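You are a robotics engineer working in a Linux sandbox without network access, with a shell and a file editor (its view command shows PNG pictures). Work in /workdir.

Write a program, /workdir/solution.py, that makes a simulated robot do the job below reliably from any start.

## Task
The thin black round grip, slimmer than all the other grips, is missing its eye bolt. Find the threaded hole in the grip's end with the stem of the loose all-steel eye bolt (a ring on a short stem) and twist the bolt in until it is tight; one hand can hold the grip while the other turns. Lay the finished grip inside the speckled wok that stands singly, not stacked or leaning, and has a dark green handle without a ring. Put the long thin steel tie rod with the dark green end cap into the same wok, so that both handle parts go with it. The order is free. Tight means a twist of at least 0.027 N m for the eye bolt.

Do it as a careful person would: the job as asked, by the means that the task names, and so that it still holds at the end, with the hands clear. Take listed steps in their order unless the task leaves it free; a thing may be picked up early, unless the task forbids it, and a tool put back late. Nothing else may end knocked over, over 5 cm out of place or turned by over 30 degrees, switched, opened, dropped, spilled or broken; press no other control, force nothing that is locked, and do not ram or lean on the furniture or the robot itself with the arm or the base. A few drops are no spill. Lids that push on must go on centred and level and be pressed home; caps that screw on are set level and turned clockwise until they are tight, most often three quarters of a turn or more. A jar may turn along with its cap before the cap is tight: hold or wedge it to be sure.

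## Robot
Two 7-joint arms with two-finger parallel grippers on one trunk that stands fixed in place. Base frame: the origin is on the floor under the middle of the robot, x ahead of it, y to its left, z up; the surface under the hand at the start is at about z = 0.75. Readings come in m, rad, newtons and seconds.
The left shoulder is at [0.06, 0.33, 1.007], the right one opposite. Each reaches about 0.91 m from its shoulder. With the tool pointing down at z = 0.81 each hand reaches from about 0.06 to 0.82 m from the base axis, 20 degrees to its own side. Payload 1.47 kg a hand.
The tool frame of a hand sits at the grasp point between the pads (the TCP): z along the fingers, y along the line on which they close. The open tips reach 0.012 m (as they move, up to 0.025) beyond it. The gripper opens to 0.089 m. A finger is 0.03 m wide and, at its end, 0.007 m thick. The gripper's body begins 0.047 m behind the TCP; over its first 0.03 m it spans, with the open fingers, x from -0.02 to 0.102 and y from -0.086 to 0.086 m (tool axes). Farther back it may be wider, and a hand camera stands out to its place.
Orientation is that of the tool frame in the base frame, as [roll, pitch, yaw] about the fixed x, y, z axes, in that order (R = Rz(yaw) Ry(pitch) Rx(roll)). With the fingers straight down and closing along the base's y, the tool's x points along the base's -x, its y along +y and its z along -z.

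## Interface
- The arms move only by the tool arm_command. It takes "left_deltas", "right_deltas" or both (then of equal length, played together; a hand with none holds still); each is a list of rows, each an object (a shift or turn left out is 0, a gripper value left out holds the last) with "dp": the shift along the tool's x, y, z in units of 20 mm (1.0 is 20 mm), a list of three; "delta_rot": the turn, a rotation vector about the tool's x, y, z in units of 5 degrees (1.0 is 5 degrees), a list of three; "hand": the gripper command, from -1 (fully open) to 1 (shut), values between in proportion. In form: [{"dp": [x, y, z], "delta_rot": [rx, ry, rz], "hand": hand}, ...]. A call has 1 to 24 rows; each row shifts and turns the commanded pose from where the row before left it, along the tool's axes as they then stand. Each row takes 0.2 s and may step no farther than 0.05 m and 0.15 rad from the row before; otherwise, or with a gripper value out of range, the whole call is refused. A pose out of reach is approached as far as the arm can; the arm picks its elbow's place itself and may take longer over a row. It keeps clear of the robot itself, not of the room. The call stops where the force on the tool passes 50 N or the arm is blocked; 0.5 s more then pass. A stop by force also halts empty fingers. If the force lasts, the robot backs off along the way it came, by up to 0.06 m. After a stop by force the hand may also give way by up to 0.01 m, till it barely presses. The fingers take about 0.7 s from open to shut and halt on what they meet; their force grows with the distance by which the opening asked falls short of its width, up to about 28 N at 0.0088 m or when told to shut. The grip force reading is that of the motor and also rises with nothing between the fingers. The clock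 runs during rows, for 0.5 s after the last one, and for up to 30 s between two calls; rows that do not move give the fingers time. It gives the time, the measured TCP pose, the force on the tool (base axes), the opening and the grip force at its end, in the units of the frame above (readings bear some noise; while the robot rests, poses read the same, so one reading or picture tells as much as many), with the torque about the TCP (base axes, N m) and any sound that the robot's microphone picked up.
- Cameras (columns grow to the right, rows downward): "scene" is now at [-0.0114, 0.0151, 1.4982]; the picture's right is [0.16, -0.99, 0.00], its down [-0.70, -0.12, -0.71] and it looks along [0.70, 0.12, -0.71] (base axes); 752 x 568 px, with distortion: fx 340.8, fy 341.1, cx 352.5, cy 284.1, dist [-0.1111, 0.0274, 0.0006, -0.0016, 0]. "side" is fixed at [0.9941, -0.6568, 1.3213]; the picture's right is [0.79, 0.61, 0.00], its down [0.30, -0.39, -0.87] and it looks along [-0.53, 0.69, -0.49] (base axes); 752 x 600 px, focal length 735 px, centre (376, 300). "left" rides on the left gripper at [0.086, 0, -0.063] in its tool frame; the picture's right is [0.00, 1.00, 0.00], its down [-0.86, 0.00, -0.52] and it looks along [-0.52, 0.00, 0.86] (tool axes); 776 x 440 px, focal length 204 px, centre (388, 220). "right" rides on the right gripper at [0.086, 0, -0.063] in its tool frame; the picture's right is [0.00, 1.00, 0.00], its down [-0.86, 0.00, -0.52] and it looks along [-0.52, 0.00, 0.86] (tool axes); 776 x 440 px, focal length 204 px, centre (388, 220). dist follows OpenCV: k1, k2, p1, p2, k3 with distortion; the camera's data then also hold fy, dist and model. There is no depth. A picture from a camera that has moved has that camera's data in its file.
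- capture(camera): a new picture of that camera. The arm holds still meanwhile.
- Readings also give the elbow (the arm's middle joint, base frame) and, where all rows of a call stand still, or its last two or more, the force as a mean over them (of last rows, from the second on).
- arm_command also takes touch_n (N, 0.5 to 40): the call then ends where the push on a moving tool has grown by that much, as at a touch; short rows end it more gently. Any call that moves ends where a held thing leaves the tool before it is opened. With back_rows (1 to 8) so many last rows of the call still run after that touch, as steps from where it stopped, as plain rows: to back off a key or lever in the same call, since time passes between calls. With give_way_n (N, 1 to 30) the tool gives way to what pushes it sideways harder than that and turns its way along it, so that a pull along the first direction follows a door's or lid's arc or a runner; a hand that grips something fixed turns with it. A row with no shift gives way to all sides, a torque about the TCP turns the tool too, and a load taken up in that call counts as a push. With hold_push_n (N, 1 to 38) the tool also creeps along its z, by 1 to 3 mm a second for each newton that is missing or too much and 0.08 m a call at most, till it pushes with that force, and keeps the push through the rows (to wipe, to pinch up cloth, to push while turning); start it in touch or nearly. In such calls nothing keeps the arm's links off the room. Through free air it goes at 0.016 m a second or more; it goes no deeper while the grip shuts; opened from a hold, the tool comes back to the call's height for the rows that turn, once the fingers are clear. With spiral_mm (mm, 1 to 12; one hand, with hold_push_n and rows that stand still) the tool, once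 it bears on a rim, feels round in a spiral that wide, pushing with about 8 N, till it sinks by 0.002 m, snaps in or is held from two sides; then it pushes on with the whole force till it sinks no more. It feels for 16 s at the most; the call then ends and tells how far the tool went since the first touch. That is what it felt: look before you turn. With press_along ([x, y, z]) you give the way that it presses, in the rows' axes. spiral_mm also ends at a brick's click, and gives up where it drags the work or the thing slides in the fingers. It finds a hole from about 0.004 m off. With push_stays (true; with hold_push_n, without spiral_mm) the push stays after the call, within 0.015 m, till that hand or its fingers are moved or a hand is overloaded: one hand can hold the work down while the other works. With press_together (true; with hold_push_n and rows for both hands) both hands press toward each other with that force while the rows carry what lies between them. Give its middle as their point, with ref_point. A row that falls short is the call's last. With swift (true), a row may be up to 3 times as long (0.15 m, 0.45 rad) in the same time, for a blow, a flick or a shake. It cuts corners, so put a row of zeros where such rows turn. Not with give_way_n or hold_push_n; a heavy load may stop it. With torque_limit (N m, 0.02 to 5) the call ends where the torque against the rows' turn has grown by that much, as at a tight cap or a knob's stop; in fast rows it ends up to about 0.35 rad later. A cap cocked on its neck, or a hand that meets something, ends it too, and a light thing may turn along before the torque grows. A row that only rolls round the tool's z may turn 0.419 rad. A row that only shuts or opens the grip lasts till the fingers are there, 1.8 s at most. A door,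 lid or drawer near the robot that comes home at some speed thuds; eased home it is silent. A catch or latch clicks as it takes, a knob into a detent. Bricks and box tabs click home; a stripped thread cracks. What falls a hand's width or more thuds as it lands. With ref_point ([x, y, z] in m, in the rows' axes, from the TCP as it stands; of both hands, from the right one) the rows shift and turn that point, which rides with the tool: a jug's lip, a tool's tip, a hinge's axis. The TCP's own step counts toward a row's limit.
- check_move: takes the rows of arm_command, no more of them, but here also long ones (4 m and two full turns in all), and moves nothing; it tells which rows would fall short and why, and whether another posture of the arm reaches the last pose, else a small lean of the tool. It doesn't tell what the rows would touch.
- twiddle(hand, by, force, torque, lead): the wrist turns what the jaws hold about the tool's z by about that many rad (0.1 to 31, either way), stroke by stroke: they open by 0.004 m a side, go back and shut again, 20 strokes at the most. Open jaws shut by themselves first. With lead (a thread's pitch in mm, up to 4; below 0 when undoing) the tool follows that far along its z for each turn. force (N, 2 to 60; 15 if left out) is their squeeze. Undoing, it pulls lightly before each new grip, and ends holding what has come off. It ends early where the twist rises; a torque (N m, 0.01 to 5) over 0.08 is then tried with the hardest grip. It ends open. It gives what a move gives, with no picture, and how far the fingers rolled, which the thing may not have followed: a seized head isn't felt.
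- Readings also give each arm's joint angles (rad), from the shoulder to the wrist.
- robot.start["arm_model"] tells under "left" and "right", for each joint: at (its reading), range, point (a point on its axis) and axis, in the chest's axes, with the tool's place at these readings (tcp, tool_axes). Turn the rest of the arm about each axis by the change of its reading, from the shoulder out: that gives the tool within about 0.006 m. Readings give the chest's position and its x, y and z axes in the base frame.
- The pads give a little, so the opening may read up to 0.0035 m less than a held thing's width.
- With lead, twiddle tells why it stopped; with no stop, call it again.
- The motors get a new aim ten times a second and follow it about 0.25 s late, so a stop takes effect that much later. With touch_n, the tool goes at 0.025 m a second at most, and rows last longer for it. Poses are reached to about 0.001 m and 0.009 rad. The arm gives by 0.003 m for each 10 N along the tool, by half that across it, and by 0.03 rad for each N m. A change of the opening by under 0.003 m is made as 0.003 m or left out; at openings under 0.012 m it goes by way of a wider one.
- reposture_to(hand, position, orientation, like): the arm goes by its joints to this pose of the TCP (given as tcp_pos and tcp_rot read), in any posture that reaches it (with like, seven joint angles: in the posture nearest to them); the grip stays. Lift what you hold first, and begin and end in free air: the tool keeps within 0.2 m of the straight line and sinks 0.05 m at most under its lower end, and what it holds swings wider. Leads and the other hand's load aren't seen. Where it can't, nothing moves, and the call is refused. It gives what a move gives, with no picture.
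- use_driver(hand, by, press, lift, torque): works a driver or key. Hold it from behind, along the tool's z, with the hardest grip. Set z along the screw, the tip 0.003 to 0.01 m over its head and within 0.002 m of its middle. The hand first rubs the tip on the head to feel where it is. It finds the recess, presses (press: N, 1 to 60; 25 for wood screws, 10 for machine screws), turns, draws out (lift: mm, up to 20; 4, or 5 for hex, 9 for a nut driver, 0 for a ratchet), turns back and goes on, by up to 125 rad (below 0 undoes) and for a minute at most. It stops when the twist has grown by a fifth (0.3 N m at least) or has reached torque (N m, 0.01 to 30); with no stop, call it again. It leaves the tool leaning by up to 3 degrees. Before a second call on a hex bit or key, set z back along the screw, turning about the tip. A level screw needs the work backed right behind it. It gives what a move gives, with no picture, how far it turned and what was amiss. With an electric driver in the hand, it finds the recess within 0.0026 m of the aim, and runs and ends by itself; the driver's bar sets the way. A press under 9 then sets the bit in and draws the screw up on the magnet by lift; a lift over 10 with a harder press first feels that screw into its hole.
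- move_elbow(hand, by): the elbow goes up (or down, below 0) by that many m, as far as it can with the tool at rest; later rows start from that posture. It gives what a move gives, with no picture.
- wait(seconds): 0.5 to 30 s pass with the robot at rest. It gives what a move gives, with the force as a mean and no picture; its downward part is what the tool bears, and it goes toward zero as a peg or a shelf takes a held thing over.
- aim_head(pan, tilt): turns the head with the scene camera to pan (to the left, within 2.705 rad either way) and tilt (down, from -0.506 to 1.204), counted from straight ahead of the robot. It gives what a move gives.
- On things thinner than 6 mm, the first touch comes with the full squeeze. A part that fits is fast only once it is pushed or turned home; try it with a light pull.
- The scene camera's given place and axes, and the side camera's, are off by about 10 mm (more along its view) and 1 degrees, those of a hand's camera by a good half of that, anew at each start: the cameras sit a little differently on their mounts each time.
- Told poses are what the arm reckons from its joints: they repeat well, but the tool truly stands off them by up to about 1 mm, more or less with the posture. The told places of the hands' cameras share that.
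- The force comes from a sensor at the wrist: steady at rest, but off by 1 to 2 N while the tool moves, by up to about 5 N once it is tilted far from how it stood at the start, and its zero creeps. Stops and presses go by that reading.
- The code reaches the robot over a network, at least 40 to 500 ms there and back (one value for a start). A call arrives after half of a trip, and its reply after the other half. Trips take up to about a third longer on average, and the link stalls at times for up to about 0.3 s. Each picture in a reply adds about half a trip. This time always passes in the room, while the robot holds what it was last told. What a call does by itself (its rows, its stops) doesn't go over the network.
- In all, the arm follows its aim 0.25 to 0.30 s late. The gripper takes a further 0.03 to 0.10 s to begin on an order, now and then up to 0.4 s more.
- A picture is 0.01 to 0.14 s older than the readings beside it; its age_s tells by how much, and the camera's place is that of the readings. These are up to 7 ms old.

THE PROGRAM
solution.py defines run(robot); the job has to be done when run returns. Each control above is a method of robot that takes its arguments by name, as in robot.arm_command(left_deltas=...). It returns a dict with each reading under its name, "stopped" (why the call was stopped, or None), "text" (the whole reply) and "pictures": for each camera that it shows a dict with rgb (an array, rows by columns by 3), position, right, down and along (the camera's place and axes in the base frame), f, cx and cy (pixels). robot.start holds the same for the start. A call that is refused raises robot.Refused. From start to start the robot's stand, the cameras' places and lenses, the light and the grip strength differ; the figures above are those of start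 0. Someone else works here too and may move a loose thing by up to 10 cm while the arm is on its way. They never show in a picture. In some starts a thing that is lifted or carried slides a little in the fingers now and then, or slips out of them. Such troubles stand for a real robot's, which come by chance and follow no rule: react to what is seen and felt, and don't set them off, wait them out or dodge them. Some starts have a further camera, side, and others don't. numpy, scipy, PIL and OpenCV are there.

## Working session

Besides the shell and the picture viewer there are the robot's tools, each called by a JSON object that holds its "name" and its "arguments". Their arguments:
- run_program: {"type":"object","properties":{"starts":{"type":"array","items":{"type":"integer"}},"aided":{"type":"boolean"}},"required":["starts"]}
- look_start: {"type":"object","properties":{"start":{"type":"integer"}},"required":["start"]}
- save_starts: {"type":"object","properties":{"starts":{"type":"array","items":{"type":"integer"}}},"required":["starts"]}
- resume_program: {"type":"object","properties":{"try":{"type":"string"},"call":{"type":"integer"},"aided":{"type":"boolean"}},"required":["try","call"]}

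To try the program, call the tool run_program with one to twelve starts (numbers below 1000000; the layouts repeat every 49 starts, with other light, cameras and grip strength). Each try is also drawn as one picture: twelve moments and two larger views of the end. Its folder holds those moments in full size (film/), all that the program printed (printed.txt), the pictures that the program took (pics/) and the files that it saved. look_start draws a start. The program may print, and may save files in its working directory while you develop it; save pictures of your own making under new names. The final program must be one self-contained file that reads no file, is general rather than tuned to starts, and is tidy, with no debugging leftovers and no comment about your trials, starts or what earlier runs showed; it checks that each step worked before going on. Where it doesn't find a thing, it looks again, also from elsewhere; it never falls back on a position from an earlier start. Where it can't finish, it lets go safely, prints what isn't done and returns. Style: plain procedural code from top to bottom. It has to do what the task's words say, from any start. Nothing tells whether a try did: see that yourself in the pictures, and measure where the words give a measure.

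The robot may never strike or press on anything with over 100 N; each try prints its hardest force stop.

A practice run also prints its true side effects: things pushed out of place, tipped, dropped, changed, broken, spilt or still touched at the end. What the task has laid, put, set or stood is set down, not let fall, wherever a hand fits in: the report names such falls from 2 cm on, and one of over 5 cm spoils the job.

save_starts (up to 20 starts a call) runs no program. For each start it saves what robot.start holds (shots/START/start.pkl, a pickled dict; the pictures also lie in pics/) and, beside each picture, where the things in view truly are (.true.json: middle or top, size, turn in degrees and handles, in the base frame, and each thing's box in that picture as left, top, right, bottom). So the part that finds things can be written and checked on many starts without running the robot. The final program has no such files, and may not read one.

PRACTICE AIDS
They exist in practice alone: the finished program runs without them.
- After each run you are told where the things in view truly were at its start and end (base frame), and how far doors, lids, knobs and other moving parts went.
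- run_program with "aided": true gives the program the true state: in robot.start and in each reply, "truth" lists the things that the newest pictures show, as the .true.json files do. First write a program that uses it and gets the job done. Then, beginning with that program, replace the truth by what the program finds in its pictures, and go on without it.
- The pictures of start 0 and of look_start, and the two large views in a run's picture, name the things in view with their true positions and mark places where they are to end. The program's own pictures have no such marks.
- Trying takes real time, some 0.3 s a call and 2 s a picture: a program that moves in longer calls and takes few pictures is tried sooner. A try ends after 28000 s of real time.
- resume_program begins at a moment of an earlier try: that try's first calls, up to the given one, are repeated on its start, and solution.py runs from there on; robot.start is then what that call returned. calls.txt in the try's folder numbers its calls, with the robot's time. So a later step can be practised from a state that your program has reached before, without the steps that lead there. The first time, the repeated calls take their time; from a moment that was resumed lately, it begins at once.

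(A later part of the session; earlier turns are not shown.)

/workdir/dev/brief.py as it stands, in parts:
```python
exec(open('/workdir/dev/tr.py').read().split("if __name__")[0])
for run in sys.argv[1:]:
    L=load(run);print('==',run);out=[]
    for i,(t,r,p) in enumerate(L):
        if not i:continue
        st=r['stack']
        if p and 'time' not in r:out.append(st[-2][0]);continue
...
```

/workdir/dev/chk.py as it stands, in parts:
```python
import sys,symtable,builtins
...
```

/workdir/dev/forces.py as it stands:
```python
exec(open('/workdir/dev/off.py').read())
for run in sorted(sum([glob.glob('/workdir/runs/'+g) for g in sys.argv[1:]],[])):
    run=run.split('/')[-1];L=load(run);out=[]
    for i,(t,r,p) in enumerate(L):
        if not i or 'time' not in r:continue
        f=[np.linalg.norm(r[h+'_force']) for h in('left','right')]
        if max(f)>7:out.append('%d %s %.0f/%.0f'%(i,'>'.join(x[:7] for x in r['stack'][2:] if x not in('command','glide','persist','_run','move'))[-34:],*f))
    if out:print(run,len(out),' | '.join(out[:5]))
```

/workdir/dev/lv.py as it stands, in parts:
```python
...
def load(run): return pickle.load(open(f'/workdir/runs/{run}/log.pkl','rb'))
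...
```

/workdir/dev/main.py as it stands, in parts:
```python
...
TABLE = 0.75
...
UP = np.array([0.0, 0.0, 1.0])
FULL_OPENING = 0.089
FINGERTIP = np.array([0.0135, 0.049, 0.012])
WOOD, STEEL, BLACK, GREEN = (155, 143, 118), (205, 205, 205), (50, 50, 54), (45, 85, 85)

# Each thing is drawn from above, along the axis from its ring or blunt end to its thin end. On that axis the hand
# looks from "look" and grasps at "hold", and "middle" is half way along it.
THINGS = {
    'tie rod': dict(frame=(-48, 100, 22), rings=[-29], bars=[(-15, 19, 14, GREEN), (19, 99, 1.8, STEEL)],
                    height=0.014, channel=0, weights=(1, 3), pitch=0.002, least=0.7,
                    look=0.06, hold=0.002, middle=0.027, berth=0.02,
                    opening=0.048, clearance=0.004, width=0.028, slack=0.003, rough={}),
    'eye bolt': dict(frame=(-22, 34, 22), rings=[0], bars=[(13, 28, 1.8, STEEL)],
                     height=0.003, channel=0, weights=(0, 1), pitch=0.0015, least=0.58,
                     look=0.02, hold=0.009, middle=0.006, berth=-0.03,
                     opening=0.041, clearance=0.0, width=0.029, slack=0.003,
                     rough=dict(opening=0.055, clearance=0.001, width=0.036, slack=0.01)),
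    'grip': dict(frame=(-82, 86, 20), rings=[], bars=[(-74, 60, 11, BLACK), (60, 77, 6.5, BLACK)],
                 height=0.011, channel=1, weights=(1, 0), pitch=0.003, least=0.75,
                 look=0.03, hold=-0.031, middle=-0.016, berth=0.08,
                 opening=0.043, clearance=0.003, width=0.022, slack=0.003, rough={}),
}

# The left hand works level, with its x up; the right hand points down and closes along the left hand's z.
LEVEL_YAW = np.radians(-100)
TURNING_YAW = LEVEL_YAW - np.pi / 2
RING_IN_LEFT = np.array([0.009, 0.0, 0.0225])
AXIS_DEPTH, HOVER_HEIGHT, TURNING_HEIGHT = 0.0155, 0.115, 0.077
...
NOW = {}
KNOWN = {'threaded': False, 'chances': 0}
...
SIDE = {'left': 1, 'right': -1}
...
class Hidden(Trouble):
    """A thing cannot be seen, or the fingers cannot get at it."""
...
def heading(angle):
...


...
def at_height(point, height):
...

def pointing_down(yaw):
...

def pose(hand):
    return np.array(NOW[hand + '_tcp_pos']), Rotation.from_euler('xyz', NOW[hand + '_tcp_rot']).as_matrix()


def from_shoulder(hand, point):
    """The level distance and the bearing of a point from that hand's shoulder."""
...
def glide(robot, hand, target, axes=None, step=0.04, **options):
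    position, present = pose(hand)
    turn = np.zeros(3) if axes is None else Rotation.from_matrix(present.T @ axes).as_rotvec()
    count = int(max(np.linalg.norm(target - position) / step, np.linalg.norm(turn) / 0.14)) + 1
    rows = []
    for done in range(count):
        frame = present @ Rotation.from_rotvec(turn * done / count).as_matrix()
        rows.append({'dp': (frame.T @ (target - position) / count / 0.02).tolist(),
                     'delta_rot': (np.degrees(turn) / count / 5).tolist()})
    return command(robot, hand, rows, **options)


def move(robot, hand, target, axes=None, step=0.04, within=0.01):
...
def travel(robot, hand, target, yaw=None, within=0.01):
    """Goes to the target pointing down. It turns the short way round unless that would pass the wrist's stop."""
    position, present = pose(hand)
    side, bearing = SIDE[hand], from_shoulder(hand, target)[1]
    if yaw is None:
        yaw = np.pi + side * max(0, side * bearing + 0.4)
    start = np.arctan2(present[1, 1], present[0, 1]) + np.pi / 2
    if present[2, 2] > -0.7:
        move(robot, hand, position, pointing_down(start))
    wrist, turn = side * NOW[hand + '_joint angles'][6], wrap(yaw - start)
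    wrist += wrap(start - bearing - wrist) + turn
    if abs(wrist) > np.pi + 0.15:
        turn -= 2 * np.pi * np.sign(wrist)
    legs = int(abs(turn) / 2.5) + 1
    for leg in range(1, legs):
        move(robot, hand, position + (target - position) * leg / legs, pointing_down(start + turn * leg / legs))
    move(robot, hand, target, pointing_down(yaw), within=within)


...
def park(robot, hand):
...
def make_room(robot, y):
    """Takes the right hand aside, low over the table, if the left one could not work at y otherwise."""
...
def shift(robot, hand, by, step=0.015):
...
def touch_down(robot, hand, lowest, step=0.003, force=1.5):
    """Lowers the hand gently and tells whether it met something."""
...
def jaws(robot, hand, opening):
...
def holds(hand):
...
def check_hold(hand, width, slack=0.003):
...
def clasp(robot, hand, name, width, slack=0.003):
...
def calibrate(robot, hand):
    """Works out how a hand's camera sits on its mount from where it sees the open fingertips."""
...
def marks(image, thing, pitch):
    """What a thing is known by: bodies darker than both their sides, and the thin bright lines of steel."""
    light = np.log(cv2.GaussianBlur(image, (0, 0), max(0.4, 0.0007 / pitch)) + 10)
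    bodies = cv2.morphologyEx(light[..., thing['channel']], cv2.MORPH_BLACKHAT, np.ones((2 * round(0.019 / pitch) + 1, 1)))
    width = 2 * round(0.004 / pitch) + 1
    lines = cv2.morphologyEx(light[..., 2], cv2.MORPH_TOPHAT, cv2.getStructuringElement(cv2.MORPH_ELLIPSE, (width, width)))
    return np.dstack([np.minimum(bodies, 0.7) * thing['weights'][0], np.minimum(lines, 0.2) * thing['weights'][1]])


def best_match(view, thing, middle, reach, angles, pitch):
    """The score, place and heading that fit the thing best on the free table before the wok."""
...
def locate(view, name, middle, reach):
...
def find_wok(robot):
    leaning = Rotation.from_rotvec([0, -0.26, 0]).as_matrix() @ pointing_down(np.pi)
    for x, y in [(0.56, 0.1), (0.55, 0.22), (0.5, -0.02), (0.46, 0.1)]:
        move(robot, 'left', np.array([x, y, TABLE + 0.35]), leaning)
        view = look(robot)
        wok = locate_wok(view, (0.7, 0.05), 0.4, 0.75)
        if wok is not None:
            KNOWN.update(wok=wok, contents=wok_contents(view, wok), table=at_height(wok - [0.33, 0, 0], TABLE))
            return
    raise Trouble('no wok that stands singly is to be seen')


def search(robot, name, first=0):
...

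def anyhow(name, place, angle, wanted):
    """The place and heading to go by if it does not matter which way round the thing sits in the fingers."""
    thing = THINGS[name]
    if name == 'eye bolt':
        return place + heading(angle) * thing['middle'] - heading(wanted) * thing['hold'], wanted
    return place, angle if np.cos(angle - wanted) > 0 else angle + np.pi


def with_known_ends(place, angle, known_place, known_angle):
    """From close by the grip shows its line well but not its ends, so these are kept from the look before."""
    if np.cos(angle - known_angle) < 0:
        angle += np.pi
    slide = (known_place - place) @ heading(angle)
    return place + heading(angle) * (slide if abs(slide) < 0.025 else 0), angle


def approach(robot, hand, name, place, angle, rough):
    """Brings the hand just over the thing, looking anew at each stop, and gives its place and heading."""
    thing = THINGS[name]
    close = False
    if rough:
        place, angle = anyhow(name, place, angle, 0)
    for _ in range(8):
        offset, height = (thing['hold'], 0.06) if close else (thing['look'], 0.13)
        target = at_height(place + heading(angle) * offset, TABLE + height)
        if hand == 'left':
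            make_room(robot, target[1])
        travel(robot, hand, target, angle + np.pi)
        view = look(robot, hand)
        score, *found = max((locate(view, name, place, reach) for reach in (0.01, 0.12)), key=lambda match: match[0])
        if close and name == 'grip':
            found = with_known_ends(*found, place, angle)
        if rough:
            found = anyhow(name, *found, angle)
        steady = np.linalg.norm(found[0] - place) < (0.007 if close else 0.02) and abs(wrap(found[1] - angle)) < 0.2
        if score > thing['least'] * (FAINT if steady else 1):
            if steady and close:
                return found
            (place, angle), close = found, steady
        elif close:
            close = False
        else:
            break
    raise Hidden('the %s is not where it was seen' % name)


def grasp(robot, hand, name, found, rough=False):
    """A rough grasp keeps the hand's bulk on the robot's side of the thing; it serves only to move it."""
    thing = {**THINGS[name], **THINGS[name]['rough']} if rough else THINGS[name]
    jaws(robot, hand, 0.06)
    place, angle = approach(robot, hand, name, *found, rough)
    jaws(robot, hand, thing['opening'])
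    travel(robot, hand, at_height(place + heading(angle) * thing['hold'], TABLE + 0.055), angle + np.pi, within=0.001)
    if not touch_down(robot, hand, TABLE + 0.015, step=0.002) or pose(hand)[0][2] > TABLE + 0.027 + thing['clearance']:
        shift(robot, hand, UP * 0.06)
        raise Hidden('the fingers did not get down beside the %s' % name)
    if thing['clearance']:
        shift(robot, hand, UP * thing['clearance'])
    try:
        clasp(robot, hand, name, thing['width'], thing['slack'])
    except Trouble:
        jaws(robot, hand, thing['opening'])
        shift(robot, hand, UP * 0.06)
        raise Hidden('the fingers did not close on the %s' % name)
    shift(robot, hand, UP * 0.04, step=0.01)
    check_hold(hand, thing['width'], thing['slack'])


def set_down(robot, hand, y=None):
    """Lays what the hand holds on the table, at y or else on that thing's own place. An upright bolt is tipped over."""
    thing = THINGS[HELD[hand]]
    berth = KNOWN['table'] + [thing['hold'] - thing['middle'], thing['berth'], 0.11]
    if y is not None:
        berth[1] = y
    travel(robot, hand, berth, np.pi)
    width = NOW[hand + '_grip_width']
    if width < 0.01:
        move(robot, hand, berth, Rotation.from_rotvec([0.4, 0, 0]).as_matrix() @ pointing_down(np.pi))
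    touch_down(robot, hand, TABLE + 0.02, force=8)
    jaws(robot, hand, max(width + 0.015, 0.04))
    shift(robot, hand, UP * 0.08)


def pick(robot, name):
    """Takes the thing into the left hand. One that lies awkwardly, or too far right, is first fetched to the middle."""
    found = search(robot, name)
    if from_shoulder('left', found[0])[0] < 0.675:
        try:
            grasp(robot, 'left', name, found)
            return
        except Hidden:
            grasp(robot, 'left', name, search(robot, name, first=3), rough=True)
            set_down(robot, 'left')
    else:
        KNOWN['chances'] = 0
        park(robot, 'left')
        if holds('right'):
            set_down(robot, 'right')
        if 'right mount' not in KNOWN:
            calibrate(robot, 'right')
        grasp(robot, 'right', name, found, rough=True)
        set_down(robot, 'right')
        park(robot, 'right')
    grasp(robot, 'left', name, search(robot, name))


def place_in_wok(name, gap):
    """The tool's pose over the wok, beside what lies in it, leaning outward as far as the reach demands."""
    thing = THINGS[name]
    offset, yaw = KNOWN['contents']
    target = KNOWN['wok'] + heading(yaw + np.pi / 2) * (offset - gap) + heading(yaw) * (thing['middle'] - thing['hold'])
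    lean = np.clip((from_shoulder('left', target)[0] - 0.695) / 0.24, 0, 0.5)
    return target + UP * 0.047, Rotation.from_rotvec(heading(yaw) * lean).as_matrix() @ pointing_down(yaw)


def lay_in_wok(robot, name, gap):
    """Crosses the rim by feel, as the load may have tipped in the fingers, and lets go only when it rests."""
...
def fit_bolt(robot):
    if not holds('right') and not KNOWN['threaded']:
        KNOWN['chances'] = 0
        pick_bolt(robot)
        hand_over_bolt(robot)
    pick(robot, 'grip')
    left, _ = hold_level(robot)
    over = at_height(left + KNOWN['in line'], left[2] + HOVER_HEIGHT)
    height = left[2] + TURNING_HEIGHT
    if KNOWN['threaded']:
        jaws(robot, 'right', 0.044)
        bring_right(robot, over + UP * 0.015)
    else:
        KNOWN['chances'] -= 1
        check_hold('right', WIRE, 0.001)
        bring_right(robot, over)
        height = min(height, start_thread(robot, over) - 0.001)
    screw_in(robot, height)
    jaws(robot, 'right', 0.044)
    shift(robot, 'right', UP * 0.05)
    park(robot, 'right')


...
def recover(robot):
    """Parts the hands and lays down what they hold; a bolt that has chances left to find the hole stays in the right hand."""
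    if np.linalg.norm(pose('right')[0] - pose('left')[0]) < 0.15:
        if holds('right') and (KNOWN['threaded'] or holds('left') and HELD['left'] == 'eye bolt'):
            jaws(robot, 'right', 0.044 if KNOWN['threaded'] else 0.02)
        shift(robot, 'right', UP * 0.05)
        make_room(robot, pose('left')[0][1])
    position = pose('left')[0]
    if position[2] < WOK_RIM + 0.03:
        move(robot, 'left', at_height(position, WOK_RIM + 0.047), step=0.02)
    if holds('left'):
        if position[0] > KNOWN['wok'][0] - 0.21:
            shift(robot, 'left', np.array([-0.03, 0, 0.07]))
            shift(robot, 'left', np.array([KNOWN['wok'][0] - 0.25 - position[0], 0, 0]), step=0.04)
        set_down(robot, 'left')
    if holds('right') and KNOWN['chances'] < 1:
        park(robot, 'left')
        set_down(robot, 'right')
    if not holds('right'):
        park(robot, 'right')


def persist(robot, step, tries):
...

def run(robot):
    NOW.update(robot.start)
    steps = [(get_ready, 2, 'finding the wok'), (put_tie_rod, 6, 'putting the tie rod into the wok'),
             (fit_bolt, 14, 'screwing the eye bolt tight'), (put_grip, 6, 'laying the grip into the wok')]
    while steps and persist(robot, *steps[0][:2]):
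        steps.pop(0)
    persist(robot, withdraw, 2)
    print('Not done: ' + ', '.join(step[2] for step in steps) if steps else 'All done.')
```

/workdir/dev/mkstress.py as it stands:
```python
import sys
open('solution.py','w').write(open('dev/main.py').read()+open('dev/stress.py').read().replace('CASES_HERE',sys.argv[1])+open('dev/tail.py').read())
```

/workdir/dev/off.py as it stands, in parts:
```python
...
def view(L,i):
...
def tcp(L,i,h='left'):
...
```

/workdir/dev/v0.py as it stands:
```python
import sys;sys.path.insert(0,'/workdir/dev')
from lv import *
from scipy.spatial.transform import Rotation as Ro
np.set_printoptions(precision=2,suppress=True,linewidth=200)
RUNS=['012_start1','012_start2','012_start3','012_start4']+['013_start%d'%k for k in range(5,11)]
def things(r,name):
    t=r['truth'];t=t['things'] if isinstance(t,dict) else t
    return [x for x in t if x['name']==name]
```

```bash
cd /workdir; python3 - <<'E'
s=open('dev/main.py').read()
s=s.replace("light[..., thing['channel']], cv2.MORPH_BLACKHAT","light @ np.float32(thing['tint']), cv2.MORPH_BLACKHAT")
s=s.replace("channel=0","tint=(1, 0, 0)").replace("channel=1","tint=(0, 1, 0)")
open('dev/main.py','w').write(s)
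E
cat > dev/gs2.py <<'E'
exec(open('/workdir/dev/off.py').read())
from multiprocessing import Pool
cv2.setNumThreads(1)
CASES=[('022_start34',[102,138,142,144],82),('020_start22',[83,87,89,95,99],-10),('020_start22',[51,55,58,60],180),('018_start25',[440,443,445],180),('017_start19',[63,67,69],0),
('018_start21',[63,67,71],0),('018_start26',[64,68,70],0),('017_start18',[63,67,69],0),('018_start22',[63,69,71],0)]
def job(c):
    L=load(c[0]);out=[]
    for i in c[1]:
        t,r,p=L[i]
        v=view(L,i);th=M.THINGS['grip']
        T=[np.array(x['centre']) for j in range(i,len(L)) for x in L[j][1].get('truth',[]) if x['name']=='thin round grip']
        s,pl,a=M.locate(v,'grip',tcp(L,i),0.45 if t=='search' else 0.12)
        s2=M.best_match(v,th,pl,0.012,a+np.pi+np.radians([-1,0,1]),0.001)[0]-M.best_match(v,th,pl,0.012,a+np.radians([-1,0,1]),0.001)[0]
        d=T[0]-pl
        out.append('%s%d %.2f/%.3f d%.0f,%.0f%s'%(t[0],i,s,-s2,d@M.heading(a)*1e3,d@M.heading(a+np.pi/2)*1e3,'' if np.cos(a-np.radians(c[2]))>0 else ' FLIP'))
    return c[0][4:]+' '+' | '.join(out)
for tint in eval(sys.argv[1]):
    M.THINGS['grip']['tint']=tint;print(tint)
    with Pool(2) as P:print('\n'.join(P.map(job,CASES)))
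E
time python3 dev/gs2.py "[(-1.5,3.3,-1.5),(-1.2,2.9,-1.4),(-2,4.3,-2)]"
```

```text
(-1.5, 3.3, -1.5)
start34 s102 0.89/0.029 d-2,-2 | s138 0.86/0.012 d-16,0 | s142 0.94/0.049 d-2,0 | s144 0.39/0.028 d-152,-82
start22 s83 0.89/0.048 d1,1 | s87 0.92/0.038 d3,0 | s89 0.79/0.021 d2,3 | a95 0.97/0.046 d2,1 | a99 0.97/0.048 d1,1
start22 s51 0.96/0.053 d-1,-0 | a55 0.94/0.018 d1,-2 | a58 0.94/0.015 d2,0 | a60 0.92/0.027 d2,-0
start25 a440 0.95/0.039 d-2,-0 | a443 0.94/0.023 d3,2 | a445 0.91/0.018 d3,1
start19 s63 0.95/0.055 d2,-1 | a67 0.94/0.058 d1,1 | a69 0.90/0.036 d-0,0
start21 s63 0.93/0.049 d-0,-1 | a67 0.94/0.055 d0,0 | a71 0.94/0.068 d-1,1
start26 s64 0.95/0.044 d-1,-2 | a68 0.94/0.055 d-1,-1 | a70 0.91/0.019 d-1,-1
start18 s63 0.94/0.054 d-2,-0 | a67 0.94/0.065 d-1,0 | a69 0.93/0.032 d-1,-1
start22 s63 0.96/0.046 d3,-1 | a69 0.95/0.061 d1,0 | a71 0.93/0.039 d3,0
(-1.2, 2.9, -1.4)
start34 s102 0.88/0.031 d-1,-2 | s138 0.86/0.010 d-16,0 | s142 0.93/0.051 d-2,0 | s144 0.56/0.001 d13,-3
start22 s83 0.89/0.050 d1,1 | s87 0.92/0.042 d3,0 | s89 0.79/0.025 d3,3 | a95 0.97/0.046 d2,1 | a99 0.97/0.048 d1,1
start22 s51 0.96/0.053 d-1,-0 | a55 0.94/0.018 d1,-2 | a58 0.94/0.013 d2,0 | a60 0.92/0.026 d2,-0
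start25 a440 0.95/0.039 d-2,-0 | a443 0.94/0.023 d3,2 | a445 0.91/0.018 d3,1
start19 s63 0.95/0.055 d2,-1 | a67 0.95/0.058 d1,1 | a69 0.90/0.037 d-0,0
start21 s63 0.94/0.050 d-0,-1 | a67 0.94/0.055 d0,0 | a71 0.95/0.068 d-2,1
start26 s64 0.95/0.044 d-1,-2 | a68 0.94/0.055 d-1,-1 | a70 0.91/0.020 d-1,-1
start18 s63 0.95/0.054 d-1,-0 | a67 0.95/0.065 d-1,0 | a69 0.93/0.032 d-1,-1
start22 s63 0.96/0.046 d3,-1 | a69 0.95/0.060 d1,0 | a71 0.94/0.040 d3,0
(-2, 4.3, -2)
start34 s102 0.91/0.030 d-2,-2 | s138 0.87/0.011 d-13,1 | s142 0.95/0.043 d-2,0 | s144 0.40/0.037 d-148,-89
start22 s83 0.91/0.044 d1,1 | s87 0.91/0.029 d3,0 | s89 0.80/0.021 d2,2 | a95 0.98/0.045 d2,1 | a99 0.97/0.047 d1,2
start22 s51 0.97/0.052 d-1,-0 | a55 0.95/0.021 d1,-2 | a58 0.94/0.018 d2,0 | a60 0.92/0.031 d3,-0
start25 a440 0.96/0.040 d-2,-0 | a443 0.94/0.024 d3,2 | a445 0.91/0.021 d3,1
start19 s63 0.96/0.056 d2,-1 | a67 0.94/0.056 d1,1 | a69 0.91/0.039 d-0,-0
start21 s63 0.93/0.051 d-0,-1 | a67 0.94/0.056 d0,0 | a71 0.95/0.066 d-1,1
start26 s64 0.94/0.047 d-1,-2 | a68 0.94/0.055 d-1,-1 | a70 0.91/0.024 d-2,-1
start18 s63 0.95/0.054 d-1,-0 | a67 0.94/0.064 d-0,0 | a69 0.93/0.036 d-1,-1
start22 s63 0.96/0.046 d3,-1 | a69 0.94/0.060 d1,0 | a71 0.94/0.047 d2,0
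real	0m47.061s
user	1m25.708s
sys	0m2.946s
```

```bash
cd /workdir; python3 - <<'E'
s=open('dev/main.py').read()
def rep(a,b,n=1):
    global s
    assert s.count(a)==n,(a,s.count(a))
    s=s.replace(a,b)
def between(a,b,new):
    global s
    i=s.index(a);j=s.index(b,i)
    s=s[:i]+new+s[j:]
between("# Each thing is drawn","# The left hand works level",'''# Each thing is drawn from above, along the axis from its ring or blunt end to its thin end. On that axis the hand
# looks from "look" and grasps at "hold", and "middle" is half way along it. "tint" mixes the colours so that its body
# comes out dark, "least" is the score of a sure match and "rough" holds what differs when it is only to be moved.
THINGS = {
    'tie rod': dict(frame=(-48, 100, 22), rings=[-29], bars=[(-15, 19, 14, GREEN), (19, 99, 1.8, STEEL)],
                    height=0.014, tint=(1, 0, 0), weights=(1, 3), pitch=0.002, least=0.7,
                    look=0.06, hold=0.002, middle=0.027, berth=0.02,
                    opening=0.048, clearance=0.004, width=0.028, slack=0.003,
                    rough=dict(opening=0.042, clearance=0.002, lean=0.3)),
    'eye bolt': dict(frame=(-22, 34, 22), rings=[0], bars=[(13, 28, 1.8, STEEL)],
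                     height=0.003, tint=(1, 0, 0), weights=(0, 1), pitch=0.0015, least=0.58,
                     look=0.02, hold=0.009, middle=0.006, berth=-0.03,
                     opening=0.041, clearance=0.0, width=0.029, slack=0.003,
                     rough=dict(opening=0.055, clearance=0.001, width=0.036, slack=0.01, lean=0)),
    'grip': dict(frame=(-82, 86, 20), rings=[], bars=[(-74, 60, 11, BLACK), (60, 77, 6.5, BLACK)],
                 height=0.011, tint=(-1.5, 3.3, -1.5), weights=(1, 0), pitch=0.003, least=0.75,
                 look=0.03, hold=-0.031, middle=-0.016, berth=0.08,
                 opening=0.043, clearance=0.003, width=0.022, slack=0.003,
                 rough=dict(opening=0.036, clearance=0.001, hold=-0.045, lean=0.3)),
}

''')
rep('''    position, present = pose(hand)
    side, bearing = SIDE[hand], from_shoulder(hand, target)[1]
    if yaw is None:
        yaw = np.pi + side * max(0, side * bearing + 0.4)
    start = np.arctan2(present[1, 1], present[0, 1]) + np.pi / 2
    if present[2, 2] > -0.7:
        move(robot, hand, position, pointing_down(start))
''','''    side, bearing = SIDE[hand], from_shoulder(hand, target)[1]
    if yaw is None:
        yaw = np.pi + side * max(0, side * bearing + 0.4)
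    if pose(hand)[1][2, 2] > -0.7:
        move(robot, hand, pose(hand)[0], pointing_down(yaw))
    position, present = pose(hand)
    start = np.arctan2(present[1, 1], present[0, 1]) + np.pi / 2
''')
rep('''def pose(hand):''','''def leaning(yaw, lean):
    """Pointing down, but with the fingertips swung to the left of the tool's x."""
    return Rotation.from_rotvec(heading(yaw) * lean).as_matrix() @ pointing_down(yaw)


def pose(hand):''')
rep("    leaning = Rotation.from_rotvec([0, -0.26, 0])","    peering = Rotation.from_rotvec([0, -0.26, 0])")
rep("TABLE + 0.35]), leaning)","TABLE + 0.35]), peering)")
rep("Rotation.from_rotvec([0.4, 0, 0]).as_matrix() @ pointing_down(np.pi))","leaning(np.pi, -0.4))")
rep("Rotation.from_rotvec(heading(yaw) * lean).as_matrix() @ pointing_down(yaw)\n\n\ndef lay_in_wok","leaning(yaw, lean)\n\n\ndef lay_in_wok")
between("def with_known_ends","def approach",'')
rep('''        if close and name == 'grip':
            found = with_known_ends(*found, place, angle)
''','')
rep('''def anyhow(name''','''def toward_wok(place):
    ahead, aside, _ = KNOWN['wok'] - place
    return np.clip(np.arctan2(aside, ahead), -0.7, 0.7)


def cramped(place):
    return place[0] > KNOWN['table'][0] + 0.1


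def anyhow(name''')
rep("anyhow(name, place, angle, 0)","anyhow(name, place, angle, toward_wok(place))")
rep("            if steady and close:\n","            if steady and (close or rough):\n")
between("def grasp(","def set_down",'''def grasp(robot, hand, name, found, rough=False):
    """A rough grasp serves only to move the thing: it keeps the hand's bulk away from the wok and draws the thing out."""
    thing = {**THINGS[name], **THINGS[name]['rough']} if rough else THINGS[name]
    jaws(robot, hand, 0.06)
    place, angle = approach(robot, hand, name, *found, rough)
    jaws(robot, hand, thing['opening'])
    tight_spot = rough and cramped(place)
    lean = thing['lean'] * np.clip(2 * np.sin(angle - toward_wok(place)), -1, 1) if tight_spot else 0
    target = place + heading(angle) * thing['hold'] + heading(angle + np.pi / 2) * lean * 0.02
    move(robot, hand, at_height(target, pose(hand)[0][2] - 0.005), leaning(angle + np.pi, lean), within=0.001)
    touched = touch_down(robot, hand, TABLE + 0.015, step=0.002)
    if not touched or pose(hand)[0][2] > TABLE + 0.027 + thing['clearance'] + 0.025 * abs(lean):
        shift(robot, hand, UP * 0.06)
        raise Hidden('the fingers did not get down beside the %s' % name)
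    if thing['clearance']:
        shift(robot, hand, UP * thing['clearance'])
    try:
        clasp(robot, hand, name, thing['width'], thing['slack'])
    except Trouble:
        jaws(robot, hand, thing['opening'])
        shift(robot, hand, UP * 0.06)
        raise Hidden('the fingers did not close on the %s' % name)
    if tight_spot:
        shift(robot, hand, np.array([-0.07, 0, 0.01]), step=0.007)
    shift(robot, hand, UP * 0.04, step=0.01)
    check_hold(hand, thing['width'], thing['slack'])


''')
between("def pick(robot","def place_in_wok",'''def pick(robot, name):
    """Takes the thing into the left hand. One that lies awkwardly, or too far right, is first fetched to the middle."""
    found = search(robot, name)
    if from_shoulder('left', found[0])[0] < REACH and not cramped(found[0]):
        try:
            grasp(robot, 'left', name, found)
            return
        except Hidden:
            found = search(robot, name, first=3)
    if from_shoulder('left', found[0])[0] < REACH:
        grasp(robot, 'left', name, found, rough=True)
        set_down(robot, 'left')
    else:
        KNOWN['chances'] = 0
        park(robot, 'left')
        if holds('right'):
            set_down(robot, 'right')
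        if 'right mount' not in KNOWN:
            calibrate(robot, 'right')
        grasp(robot, 'right', name, found, rough=True)
        set_down(robot, 'right')
        park(robot, 'right')
    grasp(robot, 'left', name, search(robot, name))


''')
rep("FULL_OPENING = 0.089\n","FULL_OPENING = 0.089\nREACH = 0.675\n")
rep('''    if np.linalg.norm(pose('right')[0] - pose('left')[0]) < 0.15:
''','''    if np.linalg.norm((pose('right')[0] - pose('left')[0])[:2]) < 0.1:
''')
rep('''        shift(robot, 'right', UP * 0.05)
        make_room(robot, pose('left')[0][1])
''','''        shift(robot, 'right', UP * 0.05)
    make_room(robot, pose('left')[0][1])
''')
s=s[:s.index("def run(robot)")]+'''def run(robot):
    NOW.update(robot.start)
    ready = persist(robot, get_ready, 2)
    rod_laid = ready and persist(robot, put_tie_rod, 5)
    tight = ready and persist(robot, fit_bolt, 14)
    grip_laid = tight and persist(robot, put_grip, 6)
    persist(robot, withdraw, 3)
    steps = {'laying the tie rod into the wok': rod_laid, 'screwing the eye bolt tight': tight,
             'laying the grip into the wok': grip_laid}
    undone = [step for step, done in steps.items() if not done]
    print('Not done: ' + ', '.join(undone) if undone else 'All done.')
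'''
open('dev/main.py','w').write(s)
E
python3 dev/chk.py dev/main.py u; cat dev/main.py dev/tail.py > solution.py; sed -n 98,102p runs/022_start34/calls.txt | cut -c1-150
```

```text
unused []
checked
98 183.2 s arm_command
99 186.2 s arm_command
100 188.7 s arm_command
101 191.5 s arm_command
102 191.7 s capture
```

{"name": "resume_program", "arguments": {"try": "022_start34", "call": 100, "aided": true}}

```text
start 34: the program ran to its end; ended at 717 s after 249 calls; force stops 0; side effects: none; picture: runs/023_start34/film.png
truly, at the start (base frame, m): thin round grip middle [0.306, -0.105, 0.761], turned -90.0 degrees; wok top [0.687, 0.098, 0.753], turned -75.0 degrees; handle tie rod middle [0.392, 0.113, 0.764], turned -90.0 degrees; speckled wok middle [0.687, 0.098, 0.794], turned -75.0 degrees; eye bolt middle [0.369, -0.01, 0.752], turned -90.0 degrees; eye bolt middle [0.588, -0.238, 0.796], turned -90.0 degrees; tie rod end cap middle [0.365, 0.113, 0.764], slid to 0.0002 (shut 0.0, open 0.08); eye bolt middle [0.601, -0.189, 0.77], turned -90.0 degrees; eye bolt middle [0.607, -0.255, 0.77], turned -90.0 degrees; eye bolt middle [0.589, -0.288, 0.77], turned -90.0 degrees; patterned rag middle [0.631, -0.072, 0.752], its own corners [[0.563, -0.086, 0.755], [0.57, -0.05, 0.753], [0.694, -0.059, 0.753], [0.688, -0.095, 0.755]], 41% lying open; thick round grip middle [0.673, -0.238, 0.796], turned -90.0 degrees; wok handle middle [0.697, -0.18, 0.793], turned -175.0 degrees; eyeless round grip middle [0.67, -0.222, 0.77], turned -90.0 degrees; thick round grip middle [0.687, -0.189, 0.77], turned -90.0 degrees; wok handle middle [0.623, 0.33, 0.811], turned -74.0 degrees
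truly, at the end (base frame, m): thin round grip middle [0.651, 0.114, 0.767], turned 178.0 degrees; wok top [0.687, 0.098, 0.753], turned -75.0 degrees; handle tie rod middle [0.673, 0.094, 0.767], turned -2.0 degrees; speckled wok middle [0.687, 0.098, 0.794], turned -75.0 degrees; wok handle middle [0.623, 0.33, 0.811], turned -74.0 degrees; bare wok middle [0.67, -0.474, 0.849], turned 108.0 degrees; bare wok middle [0.67, -0.474, 0.842], turned 90.0 degrees; bare wok middle [0.67, -0.474, 0.834], turned 126.0 degrees; bare wok middle [0.67, -0.474, 0.827], turned 108.0 degrees; bare wok middle [0.67, -0.474, 0.82], turned 90.0 degrees; bare wok middle [0.67, -0.474, 0.813], turned 126.0 degrees; eye bolt middle [0.589, -0.288, 0.77], turned -90.0 degrees; bare wok middle [0.67, -0.474, 0.806], turned 108.0 degrees; bare wok middle [0.67, -0.474, 0.798], turned 90.0 degrees; bare wok middle [0.67, -0.474, 0.791], turned 126.0 degrees; eye bolt middle [0.588, -0.238, 0.796], turned -90.0 degrees
truly, parts that move: tie rod end cap slides from 0 (shut) to 80 (open) mm: 0.2 at the start, 0.1 to 0.3 on the way, 0.1 at the end
Setback: the tie rod is not to be seen on the table
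Setback: the tie rod is not where it was seen
Setback: the tie rod is not where it was seen
Setback: the tie rod is not where it was seen
Setback: the tie rod is not where it was seen
Not done: laying the tie rod into the wok
```

```bash
cd /workdir; python3 dev/brief.py 023_start34 | cut -c1-900; python3 dev/tr.py 023_start34 | grep -n "fit_bolt>pick>grasp" | head -16 | cut -c1-200 | sed 's/run>persist>fit_bolt>//'; python3 dev/forces.py '023_*'
```

```text
== 023_start34
g g f s s s s s s s s s s a s s s s s a s s s s s a s s s s s a s s s s s a s a a [99 grasp l 351,-114,774 q-0.75] w29 [107 hand_ r 359,-42,913 q-2.19] s a [132 grasp l 542,-62,828 q-0.73] [133 grasp l 542,-62,781 q-0.68] [134 grasp l 542,-62,780 q-0.68] w22 [140 set_d l 339,178,792 q-2.66] [141 set_d l 340,178,782 q-2.65] s a a [153 grasp l 368,182,774 q-2.69] w22 [163 start r 363,-34,957 q-2.19] <234 STOP persis>fit_bo>screw_ 362,-34,952 row 23 (right hand): the torque grew by the amount asked; the commanded pose is> l [245 lay_i l 624,79,799 q-0.98]
125:125 440.4 pick>grasp>jaws l 388.9 -0.7 1030.0 F[-0.1 -0.3 -0.2] Tz0.01 w59.6 q-2.37 bolt/r 1.5 -0.7 24.3 y-2.0 t0  
126:126 443.2 pick>grasp>approach>travel>move l 561.6 25.4 880.9 F[-0.2 -0.2  0. ] Tz0.00 w59.6 q-1.15 bolt/r 1.5 -0.7 24.3 y-2.0 t0  
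127:127 pick>grasp>approach>look capture
128:128 445.7 pick>grasp>jaws l 560.7 25.3 880.5 F[-0.2  0.  -0.2] Tz0.00 w35.7 q-1.15 bolt/r 1.5 -0.7 24.3 y-2.0 t0  
129:129 447.1 pick>grasp>move l 544.5 -60.2 876.8 F[0.  0.4 0. ] Tz-0.01 w35.7 q-0.78 bolt/r 1.9 -0.4 24.4 y-2.0 t0  
130:130 448.0 pick>grasp>move l 542.6 -61.5 873.7 F[-0.3 -0.3 -0.2] Tz0.03 w35.7 q-0.76 bolt/r 1.9 -0.4 24.4 y-2.0 t0  
131:131 449.1 pick>grasp>move l 542.6 -61.8 875.9 F[-0.3 -0.5 -0.2] Tz0.03 w35.7 q-0.77 bolt/r 1.9 -0.5 24.4 y-2.0 t0  
132:132 454.7 pick>grasp>touch_dow l 542.4 -62.0 828.1 F[-0.4 -0.5 -0.1] Tz0.03 w35.7 q-0.73 bolt/r 1.9 -0.4 24.4 y-2.0 t0  
133:133 460.2 pick>grasp>touch_dow l 542.0 -62.0 780.7 F[-0.4 -0.6  0.2] Tz0.04 w35.7 q-0.68 bolt/r 1.9 -0.4 24.4 y-2.0 t0  
134:134 461.4 pick>grasp>touch_dow l 542.0 -61.7 779.9 F[-0.4 -0.4  0.4] Tz0.03 w35.7 q-0.68 bolt/r 1.9 -0.4 24.4 y-2.0 t0 row 3 (left hand): the force on the tool changed by 
135:135 462.4 pick>grasp>shift>move l 542.0 -61.8 780.9 F[-0.6 -0.3 -0.3] Tz0.03 w35.7 q-0.68 bolt/r 1.9 -0.5 24.4 y-2.0 t0  
136:136 463.5 pick>grasp>clasp>jaws l 541.9 -61.8 780.9 F[-0.6 -0.3 -0.2] Tz0.03 w22.5 q-0.68 grip/l -58.5 0.0 20.6 y171.0 t90 bolt/r 1.9 -0.4 24.4 y-2.0 t0  
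137:137 466.5 pick>grasp>shift>move l 472.5 -61.9 791.0 F[-0.4 -0.4 -0.9] Tz0.04 w22.5 q-0.54 grip/l -58.5 0.7 20.5 y171.0 t90 bolt/r 1.9 -0.4 24.4 y-2.0 t0  
138:138 468.2 pick>grasp>shift>move l 472.9 -61.9 830.9 F[-0.7 -0.3 -0.4] Tz0.03 w22.5 q-0.59 grip/l -58.6 0.1 20.6 y171.0 t90 bolt/r 1.9 -0.4 24.4 y-2.0 t0  
146:146 487.0 pick>grasp>jaws l 389.7 0.7 1030.3 F[ 0.   0.1 -0.3] Tz0.01 w60.5 q-2.37 bolt/r 1.9 -0.5 24.4 y-2.0 t0  
147:147 488.9 pick>grasp>approach>travel>move l 427.1 181.1 879.1 F[-0.2 -0.2  0. ] Tz0.00 w60.5 q-2.78 bolt/r 2.0 -0.5 24.4 y-2.0 t0  
023_start34 1 164 fit_bol>start_t 8/7
```

```bash
cd /workdir; cp dev/main.py dev/main_v23.py
```

```text
(no output)
```

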